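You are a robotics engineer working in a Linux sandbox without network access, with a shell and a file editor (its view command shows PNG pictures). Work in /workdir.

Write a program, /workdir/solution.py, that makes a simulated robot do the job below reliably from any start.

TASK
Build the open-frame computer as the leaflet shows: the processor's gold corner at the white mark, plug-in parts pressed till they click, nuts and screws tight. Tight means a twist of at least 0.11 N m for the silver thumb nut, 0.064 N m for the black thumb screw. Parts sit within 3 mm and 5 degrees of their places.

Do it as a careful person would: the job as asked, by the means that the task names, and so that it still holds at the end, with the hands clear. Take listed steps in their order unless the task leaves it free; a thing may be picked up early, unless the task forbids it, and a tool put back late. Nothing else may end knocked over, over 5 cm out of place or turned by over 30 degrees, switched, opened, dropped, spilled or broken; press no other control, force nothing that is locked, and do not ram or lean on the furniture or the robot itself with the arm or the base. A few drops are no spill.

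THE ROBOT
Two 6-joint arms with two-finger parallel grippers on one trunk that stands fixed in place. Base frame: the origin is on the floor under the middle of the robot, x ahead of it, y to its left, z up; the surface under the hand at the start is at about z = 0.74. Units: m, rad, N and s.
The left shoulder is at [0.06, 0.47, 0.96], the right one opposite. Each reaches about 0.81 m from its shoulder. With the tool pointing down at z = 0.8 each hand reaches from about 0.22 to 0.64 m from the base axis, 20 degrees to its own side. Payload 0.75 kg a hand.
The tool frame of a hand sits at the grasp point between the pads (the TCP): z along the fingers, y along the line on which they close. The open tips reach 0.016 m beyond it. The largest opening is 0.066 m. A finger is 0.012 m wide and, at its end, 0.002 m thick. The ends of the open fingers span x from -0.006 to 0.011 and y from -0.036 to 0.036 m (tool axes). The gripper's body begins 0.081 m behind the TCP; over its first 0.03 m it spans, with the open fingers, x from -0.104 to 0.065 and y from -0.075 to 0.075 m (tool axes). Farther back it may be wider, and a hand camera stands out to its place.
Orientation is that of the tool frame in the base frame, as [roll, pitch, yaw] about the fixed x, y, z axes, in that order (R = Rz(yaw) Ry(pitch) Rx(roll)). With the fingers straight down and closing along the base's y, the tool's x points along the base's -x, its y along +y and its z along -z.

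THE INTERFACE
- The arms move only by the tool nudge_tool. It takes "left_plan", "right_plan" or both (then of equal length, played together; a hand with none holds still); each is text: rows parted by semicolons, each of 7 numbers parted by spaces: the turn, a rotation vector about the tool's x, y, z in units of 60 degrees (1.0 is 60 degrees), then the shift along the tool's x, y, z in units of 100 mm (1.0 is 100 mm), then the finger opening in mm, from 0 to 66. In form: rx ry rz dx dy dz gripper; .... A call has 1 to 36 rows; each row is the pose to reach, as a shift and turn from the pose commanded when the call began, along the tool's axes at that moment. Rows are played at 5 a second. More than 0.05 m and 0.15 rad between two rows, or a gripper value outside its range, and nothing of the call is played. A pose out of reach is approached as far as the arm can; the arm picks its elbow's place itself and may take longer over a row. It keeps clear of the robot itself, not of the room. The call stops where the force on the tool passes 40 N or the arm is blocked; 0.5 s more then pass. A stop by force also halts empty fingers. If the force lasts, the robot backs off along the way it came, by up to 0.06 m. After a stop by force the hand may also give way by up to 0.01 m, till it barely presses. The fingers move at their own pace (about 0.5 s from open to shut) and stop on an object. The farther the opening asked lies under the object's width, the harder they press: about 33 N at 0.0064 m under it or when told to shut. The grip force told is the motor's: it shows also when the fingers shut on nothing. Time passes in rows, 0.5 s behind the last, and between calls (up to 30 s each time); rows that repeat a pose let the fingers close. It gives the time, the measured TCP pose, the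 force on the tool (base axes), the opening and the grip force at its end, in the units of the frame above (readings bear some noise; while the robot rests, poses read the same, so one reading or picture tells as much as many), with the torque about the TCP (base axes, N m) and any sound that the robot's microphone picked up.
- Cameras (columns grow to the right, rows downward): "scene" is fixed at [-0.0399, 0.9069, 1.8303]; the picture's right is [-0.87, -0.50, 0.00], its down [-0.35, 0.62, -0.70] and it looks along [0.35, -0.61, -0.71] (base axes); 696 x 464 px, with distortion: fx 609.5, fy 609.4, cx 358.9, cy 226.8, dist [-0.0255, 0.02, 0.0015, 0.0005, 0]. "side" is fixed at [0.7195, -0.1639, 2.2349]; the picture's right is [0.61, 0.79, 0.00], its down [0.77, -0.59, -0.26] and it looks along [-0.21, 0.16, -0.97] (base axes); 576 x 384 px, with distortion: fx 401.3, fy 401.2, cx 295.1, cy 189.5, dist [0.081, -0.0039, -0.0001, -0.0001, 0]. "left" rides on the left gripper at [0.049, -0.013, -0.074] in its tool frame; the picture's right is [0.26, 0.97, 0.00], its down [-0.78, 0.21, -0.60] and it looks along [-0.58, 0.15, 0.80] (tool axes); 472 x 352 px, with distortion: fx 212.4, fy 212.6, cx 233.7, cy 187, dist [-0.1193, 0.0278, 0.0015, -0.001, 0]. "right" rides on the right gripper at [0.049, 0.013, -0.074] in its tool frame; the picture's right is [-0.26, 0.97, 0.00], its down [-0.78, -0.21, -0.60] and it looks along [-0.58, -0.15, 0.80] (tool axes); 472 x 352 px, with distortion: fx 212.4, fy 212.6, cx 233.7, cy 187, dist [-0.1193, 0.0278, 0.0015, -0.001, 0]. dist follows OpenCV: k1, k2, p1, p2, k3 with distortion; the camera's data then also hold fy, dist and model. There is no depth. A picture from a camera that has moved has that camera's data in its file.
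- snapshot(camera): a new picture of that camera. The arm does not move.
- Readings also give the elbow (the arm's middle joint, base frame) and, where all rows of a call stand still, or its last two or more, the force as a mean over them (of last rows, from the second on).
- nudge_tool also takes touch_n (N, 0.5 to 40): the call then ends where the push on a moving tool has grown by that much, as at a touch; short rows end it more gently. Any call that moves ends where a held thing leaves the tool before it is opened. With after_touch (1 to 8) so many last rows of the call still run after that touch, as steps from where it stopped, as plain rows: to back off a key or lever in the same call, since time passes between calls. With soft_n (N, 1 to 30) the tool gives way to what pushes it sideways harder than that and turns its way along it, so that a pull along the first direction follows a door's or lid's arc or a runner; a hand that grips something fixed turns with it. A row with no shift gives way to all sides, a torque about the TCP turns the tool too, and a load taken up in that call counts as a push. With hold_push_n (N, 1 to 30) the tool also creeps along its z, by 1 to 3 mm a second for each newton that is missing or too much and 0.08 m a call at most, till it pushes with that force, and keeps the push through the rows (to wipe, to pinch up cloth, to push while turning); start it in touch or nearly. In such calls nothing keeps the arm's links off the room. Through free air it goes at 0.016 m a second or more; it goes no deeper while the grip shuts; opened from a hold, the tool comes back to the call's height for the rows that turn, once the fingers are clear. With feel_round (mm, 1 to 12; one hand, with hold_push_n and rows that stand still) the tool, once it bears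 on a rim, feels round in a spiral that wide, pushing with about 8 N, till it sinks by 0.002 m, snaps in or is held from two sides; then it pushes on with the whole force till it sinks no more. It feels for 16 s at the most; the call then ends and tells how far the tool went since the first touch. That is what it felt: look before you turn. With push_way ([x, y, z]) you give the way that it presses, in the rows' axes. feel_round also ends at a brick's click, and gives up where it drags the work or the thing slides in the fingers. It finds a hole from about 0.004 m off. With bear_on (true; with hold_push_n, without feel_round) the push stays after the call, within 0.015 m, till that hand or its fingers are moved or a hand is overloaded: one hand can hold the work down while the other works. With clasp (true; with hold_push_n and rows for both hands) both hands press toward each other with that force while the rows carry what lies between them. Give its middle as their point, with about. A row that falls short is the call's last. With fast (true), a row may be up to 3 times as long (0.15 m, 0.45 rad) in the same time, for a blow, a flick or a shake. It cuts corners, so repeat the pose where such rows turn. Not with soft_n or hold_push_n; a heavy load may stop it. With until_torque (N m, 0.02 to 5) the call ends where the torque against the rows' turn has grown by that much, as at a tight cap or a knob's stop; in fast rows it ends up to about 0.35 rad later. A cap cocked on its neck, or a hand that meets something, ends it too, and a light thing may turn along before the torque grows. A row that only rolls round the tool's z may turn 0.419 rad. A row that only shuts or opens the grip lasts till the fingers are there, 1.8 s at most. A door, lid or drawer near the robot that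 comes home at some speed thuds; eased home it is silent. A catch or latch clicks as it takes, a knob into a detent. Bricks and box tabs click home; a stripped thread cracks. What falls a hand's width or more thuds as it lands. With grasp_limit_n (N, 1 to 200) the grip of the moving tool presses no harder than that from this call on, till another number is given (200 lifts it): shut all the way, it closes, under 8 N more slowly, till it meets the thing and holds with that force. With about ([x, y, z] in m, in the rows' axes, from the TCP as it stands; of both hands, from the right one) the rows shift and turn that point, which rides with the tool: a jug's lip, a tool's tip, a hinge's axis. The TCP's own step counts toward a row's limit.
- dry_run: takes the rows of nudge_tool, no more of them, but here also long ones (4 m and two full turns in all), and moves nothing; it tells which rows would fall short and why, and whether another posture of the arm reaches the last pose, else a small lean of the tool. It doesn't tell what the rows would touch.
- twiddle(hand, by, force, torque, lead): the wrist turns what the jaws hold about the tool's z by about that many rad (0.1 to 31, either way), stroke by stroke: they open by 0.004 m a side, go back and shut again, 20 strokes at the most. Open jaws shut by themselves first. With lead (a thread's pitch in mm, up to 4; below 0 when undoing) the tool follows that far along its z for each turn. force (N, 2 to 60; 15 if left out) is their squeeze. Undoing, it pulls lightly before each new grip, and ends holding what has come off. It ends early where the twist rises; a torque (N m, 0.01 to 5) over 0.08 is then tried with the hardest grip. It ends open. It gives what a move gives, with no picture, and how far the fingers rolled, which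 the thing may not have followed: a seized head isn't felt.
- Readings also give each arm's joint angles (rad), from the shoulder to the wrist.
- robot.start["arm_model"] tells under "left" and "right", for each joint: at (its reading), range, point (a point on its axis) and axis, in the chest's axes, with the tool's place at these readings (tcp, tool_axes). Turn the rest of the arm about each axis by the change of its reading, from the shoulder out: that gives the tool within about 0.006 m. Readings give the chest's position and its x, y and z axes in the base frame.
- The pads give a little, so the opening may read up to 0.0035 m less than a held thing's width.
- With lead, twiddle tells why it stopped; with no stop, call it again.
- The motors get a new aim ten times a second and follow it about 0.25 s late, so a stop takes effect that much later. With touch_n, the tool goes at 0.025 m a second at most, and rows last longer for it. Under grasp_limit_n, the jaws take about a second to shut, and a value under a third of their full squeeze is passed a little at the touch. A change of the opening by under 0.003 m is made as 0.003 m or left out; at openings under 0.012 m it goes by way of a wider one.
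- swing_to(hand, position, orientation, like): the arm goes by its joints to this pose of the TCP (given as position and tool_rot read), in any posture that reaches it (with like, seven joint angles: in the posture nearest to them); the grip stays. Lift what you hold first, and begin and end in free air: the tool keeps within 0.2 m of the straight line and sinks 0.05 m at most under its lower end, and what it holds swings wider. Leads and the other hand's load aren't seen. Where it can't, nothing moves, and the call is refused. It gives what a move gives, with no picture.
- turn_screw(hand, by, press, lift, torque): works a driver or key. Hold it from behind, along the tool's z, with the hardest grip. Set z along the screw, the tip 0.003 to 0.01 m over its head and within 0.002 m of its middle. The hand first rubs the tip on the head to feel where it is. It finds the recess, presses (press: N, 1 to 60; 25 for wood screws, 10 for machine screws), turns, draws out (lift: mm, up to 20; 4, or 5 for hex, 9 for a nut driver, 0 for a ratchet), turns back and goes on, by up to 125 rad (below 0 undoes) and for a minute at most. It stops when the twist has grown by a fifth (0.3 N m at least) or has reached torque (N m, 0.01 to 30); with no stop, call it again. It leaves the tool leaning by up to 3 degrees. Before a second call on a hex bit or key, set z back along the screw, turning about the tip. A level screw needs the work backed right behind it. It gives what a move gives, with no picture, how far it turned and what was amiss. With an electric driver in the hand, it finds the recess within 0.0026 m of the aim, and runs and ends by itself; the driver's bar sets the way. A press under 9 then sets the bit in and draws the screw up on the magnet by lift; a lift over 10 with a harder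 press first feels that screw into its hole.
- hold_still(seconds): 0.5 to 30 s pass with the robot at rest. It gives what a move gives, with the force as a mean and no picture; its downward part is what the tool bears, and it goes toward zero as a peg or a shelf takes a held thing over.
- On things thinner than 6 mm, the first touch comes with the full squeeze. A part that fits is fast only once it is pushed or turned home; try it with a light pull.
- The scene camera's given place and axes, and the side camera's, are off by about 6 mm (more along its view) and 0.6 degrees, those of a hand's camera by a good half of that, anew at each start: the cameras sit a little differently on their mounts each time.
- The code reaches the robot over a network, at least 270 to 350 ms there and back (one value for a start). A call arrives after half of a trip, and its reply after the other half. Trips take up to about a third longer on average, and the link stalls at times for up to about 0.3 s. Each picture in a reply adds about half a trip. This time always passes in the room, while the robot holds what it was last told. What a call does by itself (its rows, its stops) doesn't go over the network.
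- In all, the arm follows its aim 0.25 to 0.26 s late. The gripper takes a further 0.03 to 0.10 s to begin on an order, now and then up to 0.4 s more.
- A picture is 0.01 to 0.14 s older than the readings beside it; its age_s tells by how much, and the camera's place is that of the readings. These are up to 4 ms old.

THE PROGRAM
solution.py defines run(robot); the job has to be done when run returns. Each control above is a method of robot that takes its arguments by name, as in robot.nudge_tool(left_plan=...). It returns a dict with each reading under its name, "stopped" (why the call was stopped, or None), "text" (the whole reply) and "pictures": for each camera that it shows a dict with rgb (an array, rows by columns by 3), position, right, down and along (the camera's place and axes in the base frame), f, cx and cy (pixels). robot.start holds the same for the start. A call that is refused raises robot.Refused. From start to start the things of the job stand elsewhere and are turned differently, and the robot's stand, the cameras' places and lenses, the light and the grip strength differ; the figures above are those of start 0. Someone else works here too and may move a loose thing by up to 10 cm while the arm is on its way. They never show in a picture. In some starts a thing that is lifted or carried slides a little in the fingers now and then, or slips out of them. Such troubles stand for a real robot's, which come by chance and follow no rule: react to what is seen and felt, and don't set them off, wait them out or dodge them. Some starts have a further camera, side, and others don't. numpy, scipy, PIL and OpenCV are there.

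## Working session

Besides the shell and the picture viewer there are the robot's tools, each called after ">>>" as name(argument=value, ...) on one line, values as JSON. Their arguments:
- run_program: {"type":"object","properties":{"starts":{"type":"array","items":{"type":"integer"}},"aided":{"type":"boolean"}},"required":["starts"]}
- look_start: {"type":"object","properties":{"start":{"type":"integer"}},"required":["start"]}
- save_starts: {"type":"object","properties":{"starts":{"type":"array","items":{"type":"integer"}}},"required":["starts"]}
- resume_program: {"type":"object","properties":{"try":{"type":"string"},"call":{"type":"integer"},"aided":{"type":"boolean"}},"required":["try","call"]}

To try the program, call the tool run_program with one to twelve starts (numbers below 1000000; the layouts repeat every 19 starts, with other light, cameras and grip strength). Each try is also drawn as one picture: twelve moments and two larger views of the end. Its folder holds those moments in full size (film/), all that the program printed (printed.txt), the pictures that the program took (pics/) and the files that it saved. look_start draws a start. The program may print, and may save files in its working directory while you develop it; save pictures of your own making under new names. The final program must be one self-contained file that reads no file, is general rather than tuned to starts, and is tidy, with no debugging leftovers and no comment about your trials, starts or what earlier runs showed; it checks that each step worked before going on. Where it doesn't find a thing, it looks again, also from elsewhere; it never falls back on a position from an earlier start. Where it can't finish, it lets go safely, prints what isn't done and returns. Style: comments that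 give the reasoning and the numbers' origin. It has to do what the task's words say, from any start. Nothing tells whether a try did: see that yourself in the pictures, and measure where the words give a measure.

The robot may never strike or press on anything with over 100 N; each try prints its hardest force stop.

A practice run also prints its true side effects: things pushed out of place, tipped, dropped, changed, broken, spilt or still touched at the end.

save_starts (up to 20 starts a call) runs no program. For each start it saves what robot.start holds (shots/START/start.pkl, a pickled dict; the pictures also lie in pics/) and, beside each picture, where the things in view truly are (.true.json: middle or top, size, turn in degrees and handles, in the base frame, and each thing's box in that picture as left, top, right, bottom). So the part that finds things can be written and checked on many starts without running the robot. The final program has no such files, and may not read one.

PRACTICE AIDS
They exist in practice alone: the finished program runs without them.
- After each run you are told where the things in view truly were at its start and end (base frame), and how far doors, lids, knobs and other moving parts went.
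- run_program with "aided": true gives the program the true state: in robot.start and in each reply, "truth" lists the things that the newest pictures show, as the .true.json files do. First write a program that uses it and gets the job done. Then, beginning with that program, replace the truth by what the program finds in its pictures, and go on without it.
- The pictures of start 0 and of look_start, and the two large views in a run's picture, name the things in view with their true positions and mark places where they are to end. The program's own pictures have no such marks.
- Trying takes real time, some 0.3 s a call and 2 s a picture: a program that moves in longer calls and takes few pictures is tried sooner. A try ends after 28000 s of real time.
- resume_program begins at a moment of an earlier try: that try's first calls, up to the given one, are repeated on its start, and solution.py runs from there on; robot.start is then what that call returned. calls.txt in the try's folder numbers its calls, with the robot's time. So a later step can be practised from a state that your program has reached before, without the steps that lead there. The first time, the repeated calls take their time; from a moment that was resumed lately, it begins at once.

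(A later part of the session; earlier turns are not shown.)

```bash
cd /workdir; wc -l src/*; cat src/k_build.py
```

```text
   295 src/a_geom.py
    16 src/b_mat.py
   216 src/c_parts.py
   356 src/d_vision.py
    61 src/e_filter.py
   197 src/f_arm.py
    89 src/g_bench.py
   202 src/h_moves.py
   202 src/i_find.py
   265 src/i_small.py
   344 src/j_hand.py
   374 src/k_build.py
    15 src/z_run.txt
  2632 total


# ----------------------------------------------------------------------------------------------
# Building the computer.
# ----------------------------------------------------------------------------------------------

# A part's seat on its base, and two heights above the seat (mm): where the part meets the rim of
# its place, and where it has surely got in. twist is what a thread is tightened to (N m).
Step = collections.namedtuple('Step', 'name seat entry inside clicks twist base', defaults=(False, 0, 'frame'))
STEPS = [
    Step('processor', at(0, 0, 21.4), 2.6, 1.2),
    Step('socket frame', at(0, 0, 24.1), 13, 11),
    Step('nut 1', at(0, -44, 30.1), 6.6, 5.5, twist=0.115),
    Step('nut 2', at(0, 44, 30.1), 6.6, 5.5, twist=0.115),
    Step('heat shield', at(53, 0, 21.5), 3.2, 2.4, True),
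    Step('memory 1', at(5, 92.2, 19.2), 5.6, 4.2, True),
    Step('memory 2', at(5, 118.2, 19.2), 5.6, 4.2, True),
    Step('cooler', at(0, 0, 26.4), 3.7, 2.8, True),
    Step('fan', at(-35, 0, 31), 32, 29, base='cooler'),
    Step('sound card', at(153, -39.8, 18.6), 7.2, 5.6, True),
    Step('graphics card', at(90, -8, 18.6), 7.2, 5.6, True),
    Step('screw 1', at(98, -116.6, 114.6), 10, 8.8, twist=0.07),
    Step('screw 2', at(160.5, -116.6, 114.6), 10, 8.8, twist=0.07),
    Step('disk', at(115, 166.1, 9), 20.4, 18.6, True)]


def leaning_hands(point, leans):
    """Poses of the hand with its tips on a point, at every yaw and leaning every way by these angles; and the angles."""
    options = [(lean, way, yaw) for lean in leans for way in (range(0, 360, 30) if lean else [0]) for yaw in range(0, 360, 15)]
    lean, way, yaw = np.array(options, float).T
    return pose(rz(way) @ ry(180 + lean) @ rz(way - yaw), point) @ pose(p=-TIP), lean


class Builder(Handler):
    def seats(self, step):
        """The poses that count as seated, in the base's frame."""
        part = self.things[step.name].part
        return step.seat @ (pose(rz(np.arange(0, 360, 15))) if part.round else part.likes)

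    def offset(self, step):
        """How far a part is from its seat: the shift (mm, along the base's axes) and the angle (degrees)."""
        thing = self.things[step.name]
        local = inv(self.things[step.base].T) @ thing.T
        d = min((change(seat, local) for seat in self.seats(step)), key=lambda d: norm(d[3:]))
        return d[:3] / MM, (angle_between(local[:3, 2], Z) if thing.part.round else norm(d[3:])) / DEG

    def report(self, word, step):
        arm = self.things[step.name].arm
        local = inv(self.things[step.base].T) @ self.things[step.name].T
        d = min((change(seat, local) for seat in self.seats(step)), key=lambda d: norm(d[3:]))
        self.note(word, d[:3] / MM, d[3:] / DEG, *((arm.force, arm.width * 1e3) if arm else ()))

    def sits(self, step):
        """Whether a part is in its place, or as far in as it gets before it is pressed or turned."""
        shift, angle = self.offset(step)
        if step.name == 'fan':  # Between its guides it can only be at their foot, and it is hard to see against the fins.
            return norm(shift[:2]) < 6 and shift[2] < 10 and angle < 8
        height = step.inside + 1 if step.clicks or step.twist else min(step.inside + 0.5, 2.5)
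        return norm(shift[:2]) < 3 and shift[2] < height and angle < (15 if step.twist else 6)

    def build_in(self, step, seated):
        """From here on a part moves with its base. A nut or screw stands on its thread, which is 4.4 mm long."""
        thing, base = self.things[step.name], self.things[step.base]
        local = inv(base.T) @ thing.T
        seat = min(self.seats(step), key=lambda seat: norm(change(seat, local)[3:]))
        if seated:
            self.put_on(thing, base, seat, spread(0.7, 1))
        else:
            self.put_on(thing, base, moved(seat, Z * 4.4 * MM) if step.twist else local, spread(1, 1.5))

    def look_on(self, arms, step):
        things = [self.things[name] for name in (step.base, step.name) if name != 'frame']
        if things[-1].arm:
            self.loosen_grip(things[-1], 1.5)
        fits = [self.glance(arm, *things).fits[-1] for arm in arms]
        self.note('looked', [(fit.quality, fit.weight) for fit in fits])
        return max(fit.quality for fit in fits)

    def feel_in(self, step, wanted):
        """Sets a part lightly on the rim of its place, and moves it round in growing rings until it sinks in."""
        thing = self.things[step.name]
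        self.push(thing.arm, wanted(step.entry), [0, 0, 0, 1, 2, 3], thing.T[:3, 3], 1.5)
        self.report('down', step)
        drift, n = np.zeros(3), np.arange(16)
        for k in range(4):
            shift, _ = self.offset(step)
            if k and shift[2] < step.inside + 1 and norm(shift[:2]) < 1.5:
                break
            drift -= 0.5 * self.things[step.base].T[:3, :2] @ shift[:2] * MM
            ring = (spin(2, n * 0.55 + k) @ X) * (1.2 + 0.6 * k) * MM * np.minimum(1, np.minimum(n + 1, 15 - n) / 2)[:, None]
            self.push(thing.arm, moved(wanted(shift[2] - 0.5), drift + ring), [3] * len(n), thing.T[:3, 3], 1.5)
            self.report('ring', step)

    def press(self, arm, hand, point, most, since):
        """Presses harder step by step until a catch is heard to take, then eases off. The robot stops by itself at 40 N."""
        with contextlib.suppress(Stopped):
            for force in np.arange(6, 28, 3.5):
                self.push(arm, hand, force - np.array([2, 1, 0]), point)
                self.note('press', force, (arm.hand - hand)[:3, 3] / MM, arm.force)
                if self.link.clicked(since) or norm(arm.force) > most or (arm.hand - hand)[2, 3] < -5 * MM:
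                    break
            self.push(arm, arm.hand, np.linspace(force, 1, 4)[1:], point)

    def press_home(self, step, wanted, since):
        thing = self.things[step.name]
        self.press(thing.arm, wanted(self.offset(step)[0][2] - 3), thing.T[:3, 3], 25, since)

    def insert(self, step, seat):
        """Puts the held part into its place, presses it home if it has a catch, and lets go."""
        thing, base = self.things[step.name], self.things[step.base]
        arm, things, since = thing.arm, [base, thing][step.base == 'frame':], len(self.link.catches)
        # The fan's top ends level with the cooler's, which leaves no room for a finger. It slides down the rest of its guides by itself.
        last = 16 if step.name == 'fan' else step.inside - 1 if step.twist else 0

        def wanted(height):
            # The fan slides down along the cooler's fins, so it comes toward them from the side.
            aside = -base.T[:3, 0] * max(height - step.entry - 4, 0) * 0.7 * (step.name == 'fan')
            return self.hand_for(arm, moved(base.T @ seat, (Z * height + aside) * MM))

        self.clear_for(arm, base.T[:3, 3], (base.T @ seat)[:3, 3])
        self.go(arm, arm.joints_for(wanted(step.entry + 27)))
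        arms = self.watch(arm, thing, (step.entry + 27) * MM)
        self.look_on(arms, step)
        self.report('over', step)
        for attempt in range(3):
            # The memory's slots have posts at their ends that stand 10 mm above the rim.
            hover = step.entry + (13 if thing.kind == 'memory' else 7)
            self.settle(arm, lambda: wanted(hover), things, 1.0 * MM, 3.5 * MM, 4)
            self.look_on(arms[:1], step)
            self.report('hover', step)
            if norm(self.offset(step)[0][:2]) > 1.8 or self.offset(step)[1] > 2:
                self.settle(arm, lambda: wanted(hover), things, 1.0 * MM, 3.5 * MM, 3)
            self.feel_in(step, wanted)
            self.look_on(arms, step)
            self.report('seen', step)
            shift, angle = self.offset(step)
            if shift[2] > step.entry + 1 or norm(shift[:2]) > 3 or angle > 7:
                continue
            heights = np.r_[np.arange(shift[2], last, -2), min(last, shift[2])]
            self.push(arm, np.array([wanted(height) for height in heights]), [3 * (last < 10)] * len(heights), thing.T[:3, 3], 1.5)
            self.report('slid', step)
            if step.clicks:
                self.press_home(step, wanted, since)
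            if self.link.clicked(since):
                break
            self.look_on(arms, step)
            self.report('home?', step)
            if self.offset(step)[0][2] < max(last + 3, min(step.inside, 3)) and (attempt or not step.clicks):
                self.push(arm, arm.hand, [2 * (last < 10), 1 * (last < 10)], thing.T[:3, 3])
                break
        else:
            self.slide(arm, wanted(step.entry + 27))
            raise Trouble(f'the {thing.kind} does not go in')
        self.release(arm)
        self.belief.loosen(self.things['frame'].estimate, pushed(0.5))
        if not self.link.clicked(since):
            thing.estimate.value = moved(thing.T, -Z * (self.offset(step)[0][2] - 2) * MM * (step.name == 'fan'))
            self.belief.loosen(thing.estimate, spread(np.array([0.7, 0.7, 0.5 + last / 4]), 1))
            self.look_on(arms, step)
            self.report('let go', step)
            if not self.sits(step):
                raise Trouble(f'the {thing.kind} does not sit in its place')
        self.build_in(step, self.link.clicked(since) or not (step.clicks or step.twist))

    def press_top(self, step):
        """Presses a part home with the shut fingertips."""
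        thing = self.things[step.name]
        hands, lean = leaning_hands(apply(thing.T, np.r_[thing.part.centre[:2], thing.part.shape.high[:, 2].max()]), (0, 10, 20, 30))
        # The tips are longest along the tool's x, so that goes across a narrow top.
        long_side = (self.things[step.base].T @ step.seat)[:3, np.argmax(np.ptp(thing.part.shape.outline, axis=0)[:2])]
        arm, k = self.best_hand(hands, (lean / 20) ** 2 + 2 * np.abs(hands[:, :3, 0] @ long_side), 4 * MM, [thing])
        local = inv(thing.T) @ hands[k]
        self.clear_for(arm, thing.T[:3, 3])
        self.go(arm, arm.joints_for(moved(thing.T @ local, Z * 35 * MM)), 35 * MM)
        self.look_on([arm], step)
        self.report('to press', step)
        if not self.sits(step):
            self.put(thing, thing.T, spread(2, 2), thing.J)
            raise Trouble(f'the {thing.kind} does not sit in its place')
        arm.opening = 3 * MM
        self.settle(arm, lambda: moved(thing.T @ local, Z * 9 * MM), [], 1.2 * MM, 4 * MM)
        since = len(self.link.catches)
        self.push(arm, thing.T @ local, [0, 0, 1, 2, 3], arm.tip)
        self.press(arm, moved(thing.T @ local, Z * ((arm.hand - thing.T @ local)[2, 3] - 3 * MM)), arm.tip, 28, since)
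        self.slide(arm, moved(arm.hand, Z * 35 * MM))
        self.belief.loosen(self.things['frame'].estimate, pushed(0.5))
        self.belief.loosen(thing.estimate, spread(np.array([0.5, 0.5, 2]), 1))

    def latch(self, step, since):
        """Presses a part till it clicks. If twice is not enough, it is taken out and put in anew."""
        thing = self.things[step.name]
        for attempt in range(6):
            if self.link.clicked(since):
                return self.build_in(step, True)
            if attempt == 2:
                self.put(thing, thing.T, spread(1, 1), thing.J)
                self.bring(step, True)
            elif attempt < 5:
                self.press_top(step)
        raise Trouble(f'the {thing.kind} does not click')

    def tighten(self, step):
        """Turns a nut or screw down by strokes of nearly a full turn of the wrist; its thread takes some six turns.

        The pads roll off a head that stands still for 0.6 rad. So a long stroke ends at the first sign
        of a twist, and the full twist is then given by slow, short strokes, each from a fresh grip.
        """
        thing = self.things[step.name]
        width, tips = thing.part.grips[0].width, Z * (thing.part.shape.high[:, 2].max() - 8 * MM)
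        wide, shut = width + 12 * MM, 0 if thing.kind == 'nut' else width - 8 * MM
        hands, lean = leaning_hands(apply(thing.T, tips), (0, 3, 6, 9, 12, 15, 18))
        arm, k = self.best_hand(hands, lean / 2, wide - 2 * MM, [thing])
        self.park(self.other(arm))
        self.approach(arm, thing, inv(thing.T) @ hands[k], wide)
        self.note('twist', arm.side, arm.hand[:3, 2], (arm.tip - apply(thing.T, tips)) * 1e3, arm.q)

        def stroke(start, angle, pace, twist, press=False):
            """Whether the twist was reached."""
            arm.hover()
            arm.roll(start - arm.q[5], wide)
            self.note('off', (apply(thing.T, tips) - arm.tip) * 1e3)
            if norm(apply(thing.T, tips) - arm.tip) > 3 * MM:
                self.settle(arm, lambda: moved(arm.hand, apply(thing.T, tips) - arm.tip), [], 1.5 * MM, 2.2 * MM)
            self.fingers_to(arm, shut, 1)
            if not -2.6 * MM < arm.width - width < 3 * MM:
                self.put(thing, thing.T, spread(2, 5), thing.J)
                raise Trouble(f'the {thing.kind} is not on its thread')
            if press:
                self.push(arm, arm.hand, [2, 4], arm.tip)
            with contextlib.suppress(Stopped):
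                arm.roll(angle, shut, pace, until_torque=twist)
            self.note('rolled', arm.q[5] - start, arm.width * 1e3, arm.reply[arm.side + '_grasp_force'], arm.reply[arm.side + '_wrist_torque'], arm.reply[arm.side + '_contact_force'])
            sunk = min((arm.q[5] - start) / (2 * np.pi) * 0.7 * MM, (thing.estimate.value - step.seat)[2, 3])
            thing.estimate.value = moved(thing.estimate.value, -Z * sunk)
            return 'torque' in str(arm.reply['stopped'])

        low, high = arm.LOW[5] + 0.05, arm.HIGH[5] - 0.05
        for count in range(13):
            stroke(low, high - low, 0.2, 0.04, count in (0, 1, 8, 9))
            start = np.clip(arm.q[5], low, high - 0.9)
            if arm.reply['stopped'] and any(stroke(start, 0.5, 0.03, step.twist) for _ in range(3)):
                # A little more, for a margin: the pads slip before they can harm the thread.
                with contextlib.suppress(Stopped):
                    arm.roll(0.15, shut, 0.03)
                self.note('tight', arm.width * 1e3, arm.reply[arm.side + '_wrist_torque'])
                break
        else:
            self.put(thing, thing.T, spread(2, 5), thing.J)
            raise Trouble(f'the {thing.kind} does not get tight')
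        arm.hover()
        self.release(arm)
        self.belief.loosen(self.things['frame'].estimate, pushed(1))
        self.build_in(step, True)

    def find_again(self, step):
        """A part that was lost sight of is mostly where it last was, or has dropped into its place."""
        thing = self.things[step.name]
        if thing.centre[2] > TABLE:
            poses, seat = [thing.T], self.things[step.base].T @ step.seat
            if norm(thing.centre - apply(seat, thing.part.centre)) < 0.06:
                poses += [moved(seat, Z * height * MM) for height in (0, step.inside)]
            if thing.part.round and len(poses) == 1:
                return self.find(thing)
            thing.found, views = True, []
            for _ in range(2):
                views.append(self.look(thing.centre, min(0.115 + 1.5 * thing.part.shape.radius, 0.27), (60, 45, 75), earlier=views, skip=thing))
            thing.found = False
            evidence = self.evidence(views)
            guesses = [self.weigh(thing, evidence, T, spread(2 + 0.03 * thing.part.shape.radius / MM, 4), lying=T is poses[0]) for T in poses]
            self.note('again', *[f'{g.merit:.2f}/{g.colour:.2f}' for g in guesses])
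            for guess in sorted(guesses, key=lambda guess: -guess.merit):
                if guess.colour > 0.3 and self.adopt(thing, guess, 0.4):
                    return
        self.find(thing)

    def bring(self, step, anew=False):
        """Takes a part to its place, by way of other grips if need be. With anew it is first taken out of that place."""
        thing, base = self.things[step.name], self.things[step.base]
        lift = Z * step.inside * MM * bool(step.twist or step.name == 'fan')
        for _ in range(6):
            if not thing.found:
                self.find_again(step)
            if step.name == 'processor' and not thing.arm:
                self.find_gold(thing)
            if not (thing.arm or anew) and self.sits(step):
                return self.build_in(step, not (step.clicks or step.twist))
            leg = self.plan(thing, moved(base.T @ self.seats(step), lift))
            self.note('LEG', step.name, leg.arm.side, leg.cost, leg.last, (thing.T @ leg.grip.hand)[:3, 2], (leg.goal @ leg.grip.carried)[:3, 2],
                      leg.goal[:3, 3], leg.goal[2, :3], leg.grip.hand is leg.grip.carried)
            seat = inv(base.T) @ moved(leg.goal, -lift)
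            if not thing.arm:
                self.pick(thing, leg)
                if norm(change(inv(leg.grip.carried), thing.estimate.value)[3:]) > 10 * DEG:
                    continue
            if leg.last:
                return self.insert(step, seat)
            self.set_down(thing, leg)
        raise Trouble(f'the {thing.kind} could not be turned the right way up')

    def recover(self, thing):
        """After a mishap: takes the hands away from what they touch, and doubts what may have moved."""
        for arm in self.arms:
            with contextlib.suppress(Trouble):
                arm.hover()
            close = self.path_room(arm, arm.q[None])[0] < 12 * MM
            if arm.held and not arm.holds():
                self.detach(arm)
            with contextlib.suppress(Trouble):
                if close and not arm.held:
                    self.release(arm)
            with contextlib.suppress(Trouble):
                if close or arm.held:
                    self.follow(arm, self.through(self.rising(arm, arm.q)[:3]), 10 * MM)
        if thing.arm:
            self.find_swing(thing, inv(thing.estimate.value), np.arange(-36, 37, 6), [thing.arm])
        frame = self.things['frame']
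        if norm((thing.centre - frame.centre)[:2]) < 0.25:
            self.belief.loosen(frame.estimate, pushed(2))
            with contextlib.suppress(Trouble):
                self.look(frame.centre, 0.3, (70, 55))
        thing.found = bool(thing.arm or thing.base)

    def install(self, step):
        thing, since = self.things[step.name], len(self.link.catches)
        thing.found &= not thing.part.round  # So far a nut or screw is only known roughly.
        for attempt in range(7):
            try:
                if not thing.base:
                    self.bring(step, step.clicks and attempt % 2 and not self.link.clicked(since))
                if step.name == 'processor':
                    self.find_gold(thing)
                    if not self.sits(step):
                        self.put(thing, thing.T, spread(1, 1), thing.J)
                        raise Trouble('its gold corner is not at the mark')
                if step.twist:
                    self.tighten(step)
                if step.clicks:
                    self.latch(step, since)
                return
            except Trouble as trouble:
                print(f'{step.name}: {trouble}; trying again')
                self.note('TROUBLE', step.name, trouble)
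                self.recover(thing)
        raise Trouble(f'the {thing.kind} could not be fitted')

    def check_catches(self):
        """If a catch was heard to let go, all the plug-in parts are pressed again until it has taken."""
        steps = [step for step in STEPS if step.clicks]
        for step in steps[::-1]:
            if sum(self.link.catches) < len(steps):
                with contextlib.suppress(Trouble):
                    self.press_top(step)
        if sum(self.link.catches) < len(steps):
            raise Trouble('a plug-in part has come loose again')

    def let_go(self, arm):
        """Puts what a hand holds back into its holder or on a free spot; failing that, on whatever is under it."""
        thing = arm.held
        try:
            goals = self.spots(thing)[:20] if thing.part.stands else self.in_holder(thing)[0][None]
            self.set_down(thing, self.plan(thing, goals))
        except Trouble:
            if arm.held:
                with contextlib.suppress(Trouble):
                    arm.play(arm.ik(moved(arm.command, -Z * np.arange(1, 36)[:, None] * 8 * MM)), touch_n=8)
                self.release(arm)

    def finish(self):
        for arm in self.arms:
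            with contextlib.suppress(Trouble):
                if arm.held:
                    self.let_go(arm)
            with contextlib.suppress(Trouble):
                self.park(arm)
```

```bash
cd /workdir; cat src/j_hand.py
```

```text
# ----------------------------------------------------------------------------------------------
# Choosing grips. A part that lies the wrong way up or too far off is set down once or twice on
# its way, and taken anew.
# ----------------------------------------------------------------------------------------------

Leg = collections.namedtuple('Leg', 'cost arm grip opening goal last')
BACK = 45 * MM  # a hand comes and leaves along its fingers by this much


def backed(hand, distance):
    return hand @ pose(p=-Z * distance)


class Planner(Surveyor):
    SET_DOWN = 3.0  # the price of one more grip; leaning the hand by 40 degrees costs 1

    @staticmethod
    def reach_costs(arm, hands):
        """A price for each pose of the hand, by reach alone. A level hand is clumsier than one that points down."""
        costs = np.full(hands.shape[:-2], np.inf)
        lowest = (hands[..., 2, :3] @ np.vstack([BODY.outline, TIP]).T).min(-1) + hands[..., 2, 3]
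        able = (lowest > TABLE - MM) & (np.linalg.norm(apply(hands, -Z * arm.HAND) - arm.shoulder, axis=-1) < 0.62)
        hands = hands[able]
        costs[able] = (sum(effort(arm.joints_for(h)) for h in (hands, backed(hands, BACK), moved(hands, Z * BACK))) / 3
                       + 2 * np.maximum(hands[:, 2, 2] + 0.5, 0))
        return costs

    def grip_room(self, arm, hand, width, obstacles, margins):
        """The widest of some openings that fits at a grip, and the room that it leaves."""
        q = arm.joints_for(np.array([backed(hand, d) for d in (0, 8 * MM, 20 * MM, BACK)]))
        rooms = [(self.hand_room(arm, q, opening, obstacles).min(), opening)
                 for opening in np.minimum(width + 2 * MM * np.array(margins), arm.OPEN)]
        return max(rooms, key=lambda r: min(r[0], 3 * MM) + 0.1 * r[1])

    def spots(self, thing, count=500):
        """Random poses in which a part can stand on a bare, flat piece of the table or of a tray."""
        part, heights = thing.part, self.heights(thing)
        window = np.ones((7, 7), np.uint8)
        high = cv2.dilate(np.maximum(heights, self.clutter), window)
        low = cv2.erode(heights, window)
        turns = np.array([aligning(up, Z) for up in part.stands])
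        R = rz(RANDOM.uniform(0, 360, 12 * count)) @ turns[RANDOM.integers(len(turns), size=12 * count)]
        xy = RANDOM.uniform((0.24, -0.52), (0.68, 0.52), (len(R), 2))
        poses = resting(part.shape, R, xy, 0)
        under = MAP.cells(apply(poses, part.cloud[::max(1, len(part.cloud) // 120)]))
        top, bottom = high[under].max(1), low[under].min(1)
        flat = (top - bottom < 1.5 * MM) & (top < 8 * MM)
        if self.things['leaflet'].found:  # A sheet of paper falls over at a touch.
            flat &= apply(inv(self.things['leaflet'].T), poses[:, :3, 3])[:, 0] < -0.1
        return moved(poses[flat], top[flat, None] * Z)[:count]

    def chain(self, thing, goals, spots):
        """The first leg of the cheapest way to one of the goals, if need be by way of some of the spots."""
        part, poses = thing.part, np.concatenate([thing.T[None], spots, goals])
        ways = [(arm, grip) for arm in self.arms for grip in part.grips]
        if thing.arm:
            ways.append((thing.arm, Grip(*[inv(thing.estimate.value)] * 2, thing.arm.width, 0)))
        take, give = (np.hstack([self.reach_costs(arm, poses[:, None] @ np.array([grip[side] for _, grip in group]))
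                                 for arm, group in itertools.groupby(ways, lambda way: way[0])]) for side in (0, 1))
        take += [grip.price for _, grip in ways]
        for tried in thing.tried:  # It is still there, so that grip has failed, and those like it may too.
            off = inv(tried) @ thing.T @ np.array([grip.hand for _, grip in ways])
            take[0] += 3 * np.exp(-(off[:, :3, 3] ** 2).sum(1) / (10 * MM) ** 2 - (2 - np.abs(off[:, 1, 1]) - off[:, 2, 2]) / 0.04)
        give[0] = np.inf
        give[1:1 + len(spots)] += self.SET_DOWN + np.linalg.norm(spots[:, :3, 3] - poses[0, :3, 3], axis=1)[:, None]
        openings, tested = {}, set()
        if thing.arm:
            take[0], take[1:, -1], take[0, -1] = np.inf, np.inf, 0
            tested.add((0, 0, len(ways) - 1))
        obstacles = self.obstacles(thing.arm or self.arms[0], [thing], other=False)

        # Room is costly to test, so it is only tested along the chain that looks best, until one has passed.
        for _ in range(1500):
            left = np.where(np.arange(len(poses)) > len(spots), 0, np.inf)
            for _ in range(3 if len(spots) else 0):
                left = np.minimum(left, (take + (give + left[:, None]).min(0)).min(1))
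            onward = (give + left[:, None]).min(0)
            cost, stops, p = (take[0] + onward).min(), [], 0
            if cost == np.inf:
                break
            while p <= len(spots):
                k = np.argmin(take[p] + onward)
                stops += [(0, p, k), (1, p := np.argmin(give[:, k] + left), k)]
            if tested.issuperset(stops):
                _, p, k = stops[1]
                return Leg(cost, *ways[k], openings.get((0, k)), poses[p], p > len(spots))
            for giving, p, k in (stop for stop in stops if stop not in tested):
                arm, grip = ways[k]
                hand = poses[p] @ grip[giving]
                if giving:
                    room = min(self.grip_room(arm, hand, grip.width, obstacles, [margin])[0] for margin in (0, 4))
                else:
                    room, openings[p, k] = self.grip_room(arm, hand, grip.width, obstacles + [(part.shape, poses[p])], (10, 7, 5, 3))
                # If nothing else will do, a finger may brush along a wall: the soft joints give way by that much.
                (take, give)[giving][p, k] += 3 * np.exp(-room / (1.7 * MM)) + 4 * (room < -MM) if room > -2.6 * MM else np.inf
                tested.add((giving, p, k))
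                if room < 0:
                    break
        return Leg(np.inf, *[None] * 5)

    def plan(self, thing, goals):
        if thing.part.round and not thing.arm:  # Its grips are given for a pose in which its own y is level.
            x, y, z = thing.T[:3, 2]
            thing.estimate.value = pose(spin(2, np.arctan2(y, x)) @ spin(1, np.arccos(np.clip(z, -1, 1))), thing.T[:3, 3])
        leg = self.chain(thing, goals, goals[:0])
        for _ in range(3):
            if leg.cost > self.SET_DOWN + 2 and thing.part.stands:
                leg = min(leg, self.chain(thing, goals, self.spots(thing)), key=lambda leg: leg.cost)
            if leg.arm:
                return leg
        raise Trouble(f'no way to take the {thing.kind} to its place')

    def best_hand(self, hands, prices, width, skip=()):
        """The arm that is best placed for one of these poses of the hand, and which one."""
        obstacles = self.obstacles(self.arms[0], skip, other=False)
        costs = np.array([self.reach_costs(arm, hands) + prices + 0.05 * travel(arm.q, arm.joints_for(hands)) for arm in self.arms])
        for a, k in zip(*np.unravel_index(np.argsort(costs, axis=None)[:np.isfinite(costs).sum()], costs.shape)):
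            if self.grip_room(self.arms[a], hands[k], width, obstacles, [0])[0] > 0:
                return self.arms[a], k
        raise Trouble('no hand can reach there')


# ----------------------------------------------------------------------------------------------
# Taking a part, and setting it down.
# ----------------------------------------------------------------------------------------------

class Handler(Planner):
    def settle(self, arm, wanted, things, sideways, upward, tries=5):
        """Brings the hand to the pose wanted(), which gets better known with each look at these things.

        Each wobble leaves the joints a little elsewhere, by some 0.5 mm sideways and 2 mm in height.
        """
        seen = None
        for attempt in range(tries):
            self.slide(arm, wanted(), 7 * MM, wobble=1.6)
            off = change(arm.hand, wanted())
            # After a wobble in free air the upward force reads under 5 N.
            if norm(off[:3]) > 14 * MM or arm.force[2] > 9:
                self.note('blocked', off[:3] / MM, arm.force)
                arm.hover()
                break
            arm.resync(0.8 / (attempt + 1))
            if seen is None or norm(arm.hand[:3, 3] - seen) > 4 * MM:
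                view, seen = self.glance(arm, *things), arm.hand[:3, 3]
                self.note('fits', [(fit.quality, fit.weight) for fit in view.fits])
            off = change(arm.hand, wanted())
            self.note('settle', off[:3] / MM, off[3:] / DEG)
            if max((norm(off[:2]) + 0.02 * norm(off[3:])) / sideways, abs(off[2]) / upward) < 1 + 0.15 * attempt:
                return
        if norm(off[:2]) > max(3 * MM, 2 * sideways) or abs(off[2]) > max(4 * MM, 2 * upward):
            raise Trouble('something is in the way of the hand')

    def push(self, arm, hand, forces, point, wobble=1.2):
        """Aims at a pose and leans down beyond it, so that the soft joints give these forces (one a row) through a point."""
        forces = -Z * np.array(forces, float)[:, None]
        q = np.broadcast_to(arm.joints_for(hand), (len(forces), 6))
        wrenches = np.c_[forces, np.cross(point - arm.hand[:3, 3], forces)]
        rows = q - arm.sag(q[-1]) + wrenches @ arm.jacobian(q[-1]) * arm.GIVE
        arm.play(arm.wobbling(rows, wobble, 4))

    def fingers_to(self, arm, opening, rows=2):
        arm.play([arm.ik(arm.command)] * rows, opening)

    def approach(self, arm, thing, grip, opening):
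        """Puts the open fingers round a thing, guided by the hand's own camera."""
        self.clear_for(arm, thing.T[:3, 3])
        self.go(arm, arm.joints_for(backed(thing.T @ grip, BACK)), arm.OPEN)
        view, loose = self.glance(arm), [thing] * (not thing.base)
        if loose:
            self.confirm(thing, view)
        arm.opening = opening
        thing.tried.append(thing.T @ grip)
        depth = TIP[2] - apply(inv(grip), thing.part.cloud)[:, 2].clip(-0.01).min()
        self.settle(arm, lambda: backed(thing.T @ grip, depth + 5 * MM), loose, 2.5 * MM, 5 * MM, 2)
        self.settle(arm, lambda: thing.T @ grip, loose, 1.2 * MM, max(0.8 * MM, depth / 6), 7)

    def pick(self, thing, leg):
        arm, grip = leg.arm, leg.grip
        self.approach(arm, thing, grip.hand, leg.opening)
        if thing.kind == 'processor':
            self.feel_for_lid(arm, grip.width, leg.opening)
        self.fingers_to(arm, max(grip.width - 12 * MM, 0), 4)
        self.note('shut', arm.width * 1e3, grip.width * 1e3)
        self.check_grip(arm, grip.width)
        arm.grasp, arm.slips = arm.width, self.link.slips
        self.attach(thing, arm, grip.hand)
        if grip.carried is grip.hand:
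            self.slide(arm, moved(arm.hand, Z * self.lift(thing)), 10 * MM)
            self.loosen_grip(thing)
            self.glance(arm, thing)
        else:
            self.hoist(thing, grip)
        self.note('lifted', arm.width * 1e3, change(inv(grip.carried), thing.estimate.value) / np.repeat([MM, DEG], 3))

    def feel_for_lid(self, arm, width, wide):
        """The processor's thin board slips out of the pads, and its lid is only 3 mm high.

        The opening tells which of the two the fingers have met. Once they are at the lid, their tips are stood on the board.
        """
        for _ in range(5):
            self.fingers_to(arm, width - 12 * MM, 4)
            self.note('lid?', arm.width * 1e3, arm.tip * 1e3)
            if -5 * MM < arm.width - width < 0:
                self.fingers_to(arm, width + 3 * MM)
                return self.push(arm, arm.hand, [1, 2], arm.tip, 1.0)
            hand = moved(arm.hand, Z * 1.6 * MM * np.sign(arm.width - width))
            self.fingers_to(arm, wide)
            self.settle(arm, lambda: hand, [], 1.5 * MM, 0.6 * MM, 4)

    @staticmethod
    def check_grip(arm, width):
        """The pads give, so the opening reads 1 to 3.5 mm less than what they hold."""
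        if not -5.5 * MM < arm.width - width < 3.5 * MM:
            raise Trouble('the fingers do not hold the part')

    def lift(self, thing):
        """How far a thing has to rise to be free of what is round it."""
        heights = np.arange(20, 65, 5) * MM
        points = apply(moved(thing.T, heights[:, None] * Z), thing.part.cloud)
        rooms = self.room(points, 0, self.obstacles(thing.arm, other=False))
        return heights[np.argmax(np.minimum(rooms, 12 * MM))]

    def hoist(self, thing, grip):
        """Draws one end of a part straight up till it dangles, with the fingers pointing down as far as they can."""
        arm = thing.arm
        length = np.ptp(thing.part.shape.outline @ grip.carried[:3, 2])
        self.slide(arm, moved(arm.hand, Z * 25 * MM), 10 * MM)
        tip, upright = np.r_[arm.tip[:2], TABLE + length + 45 * MM], turn_of(aligning(arm.hand[:3, 2], -Z))
        share, shift = (a.ravel() for a in np.meshgrid(np.linspace(0, 1, 9), np.arange(0, 0.25, 0.01)))
        inward = unit((arm.shoulder - tip) * [1, 1, 0]) * shift[:, None]
        q = arm.joints_for(pose(turn(share[:, None] * upright) @ arm.hand[:3, :3], tip + inward) @ pose(p=-TIP))
        path = self.through([arm.q, q[np.argmin(effort(q) - 3 * share + shift / 0.08 + 0.3 * travel(arm.q, q))]])
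        self.follow(arm, path, 14 * MM)
        self.find_swing(thing, grip.carried, np.arange(-90, 91, 12), [arm])

    def find_swing(self, thing, grip, angles, arms):
        """Finds how far a thing has swung about the line between the pads, as seen by the cameras of these arms."""
        arm = thing.arm
        views = [self.glance(each) for each in arms]
        self.detach(arm)
        thing.found = False
        evidence = self.evidence(views)
        poses = np.array([turned(arm.hand @ inv(grip), arm.hand[:3, 1] * angle * DEG, apply(arm.hand, TIP * 0.7)) for angle in angles])
        scores = sum(e.score(thing.part.shape, poses)[0] * norm(e.T[:3, 3] - thing.centre) ** 2 for e in evidence)
        guesses = []
        for T in poses[np.argsort(-scores)[:6]]:
            about = lever(T[:3, 3] - arm.tip) @ both(arm.hand[:3, :3])
            guesses.append(self.weigh(thing, evidence, T, about @ spread(np.array([3, 1, 3]), np.array([2, 8, 2])) @ about.T,
                                      lever(T[:3, 3] - arm.hand[:3, 3]) @ arm.errors(arm.q), lying=False))
        self.note('swing', *[f'{g.merit:.2f}@{change(arm.hand @ inv(grip), g.T)[3:] @ arm.hand[:3, 1] / DEG:.0f}' for g in guesses])
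        self.adopt(thing, max(guesses, key=lambda guess: guess.merit), -np.inf)
        self.attach(thing, arm, grip)

    def watch(self, arm, thing, down):
        """Sends the other hand to look on from the side: a hand's own camera hardly sees a flat part swing between the pads."""
        other, points = self.other(arm), apply(thing.T, thing.part.cloud[::5])
        points = points[points[:, 2] < np.median(points[:, 2])]

        def price(cameras):
            return 2 * (1 - np.abs(cameras[:, :3, 2] @ arm.hand[:3, 1]))

        for distance in np.array([0, 0.05, 0.12, 0.22, 0.35]) + 0.15 + thing.part.shape.radius:
            with contextlib.suppress(Trouble):
                elevations = (40, 30, 50) if distance < 0.33 else (30, 20, 40)
                self.go(other, self.viewpoint(other, points.mean(0) - Z * down / 2, distance, elevations, points, price, thing,
                                              [(BODY, moved(arm.hand, -Z * down))]), other.OPEN)
                return [other, arm]
        return [arm]

    def attach(self, thing, arm, grip):
        """From here on the thing rides with the hand. Shutting has turned its faces to the pads and centred it."""
        hand, T = arm.hand, thing.T
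        J = both(hand[:3, :3].T) @ (thing.J - lever(T[:3, 3] - hand[:3, 3]) @ arm.errors(arm.q))
        local = inv(hand) @ T
        face = (local @ grip)[:3, 1]
        local = turned(local, turn_of(aligning(face, Y)), np.zeros(3))
        local = moved(local, -Y * (local @ grip)[1, 3])
        about = lever(local[:3, 3])
        keep = about @ np.diag([1, 0, 1, 0, 1, 0]) @ np.linalg.inv(about)
        self.belief.redefine(thing.estimate, local, keep @ J, about @ spread(np.array([1, 0.8, 1]), np.array([1.2, 3, 1.2])) @ about.T)
        thing.base, thing.arm, arm.held = None, arm, thing

    def loosen_grip(self, thing, size=1.0):
        """A thing may have slid between the pads, or swung about them."""
        about = lever(thing.estimate.value[:3, 3] - TIP / 2)
        self.belief.loosen(thing.estimate, about @ spread(np.array([1, 0.1, 1]) * size, np.array([0.2, 3, 0.2]) * size) @ about.T)

    def detach(self, arm):
        thing = arm.held
        self.put(thing, thing.T, spread(1.5, 2), thing.J)
        thing.arm = arm.held = None

    def hand_for(self, arm, T):
        """The hand's pose that puts what it holds at T."""
        return T @ inv(arm.held.estimate.value)

    def release(self, arm):
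        """Opens by 4 mm a side, if the fingers are on something, and backs off."""
        if arm.held or arm.opening < arm.width - MM:
            self.fingers_to(arm, min(arm.width + 9 * MM, arm.OPEN))
        if arm.held:
            self.detach(arm)
        self.slide(arm, backed(arm.hand, BACK))

    def set_down(self, thing, leg):
        """Stands the held part on a spot. One that is held off its centre of mass swings, so the other hand looks on."""
        arm, up = thing.arm, leg.goal[2, :3]
        self.clear_for(arm, leg.goal[:3, 3])
        self.go(arm, arm.joints_for(self.hand_for(arm, moved(leg.goal, Z * 30 * MM))))
        heavy = thing.part.mass > 0.05
        arms = self.watch(arm, thing, 30 * MM) if heavy else [arm]

        def look():
            if heavy:
                self.find_swing(thing, inv(thing.estimate.value), np.arange(-36, 37, 6), arms)
            else:
                self.loosen_grip(thing, 2)
                self.glance(arm, thing)
            self.note('tilt', angle_between(thing.T[:3, :3] @ up, Z) / DEG, (thing.T - leg.goal)[:3, 3] * 1e3)
            return angle_between(thing.T[:3, :3] @ up, Z)

        look()
        for _ in range(3):
            self.settle(arm, lambda: self.hand_for(arm, moved(leg.goal, Z * 9 * MM)), [], 4 * MM, 5 * MM, 3)
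            if look() < 4 * DEG or not heavy:
                break
        self.push(arm, self.hand_for(arm, leg.goal), [0, 0, 1, 2, 3], thing.centre)
        for _ in range(3):
            if not heavy or look() < 3.5 * DEG:
                break
            # Standing on one edge, it is turned upright about its foot.
            foot = np.r_[(thing.centre - thing.T[:3, :3] @ up * (thing.centre[2] - TABLE))[:2], TABLE]
            upright = turned(arm.hand, turn_of(aligning(thing.T[:3, :3] @ up, Z)), foot)
            self.push(arm, changed(arm.hand, np.linspace(0, 1, 6)[:, None] * change(arm.hand, upright)), [3] * 6, thing.centre)
        self.push(arm, arm.hand, [1.5], thing.centre)
        self.release(arm)
        self.belief.loosen(thing.estimate, spread(3, 4))
        if thing.part.round:
            self.inspect(thing, thing.centre)
        else:
            with contextlib.suppress(Trouble):
                self.confirm(thing, self.glance(arm))
```

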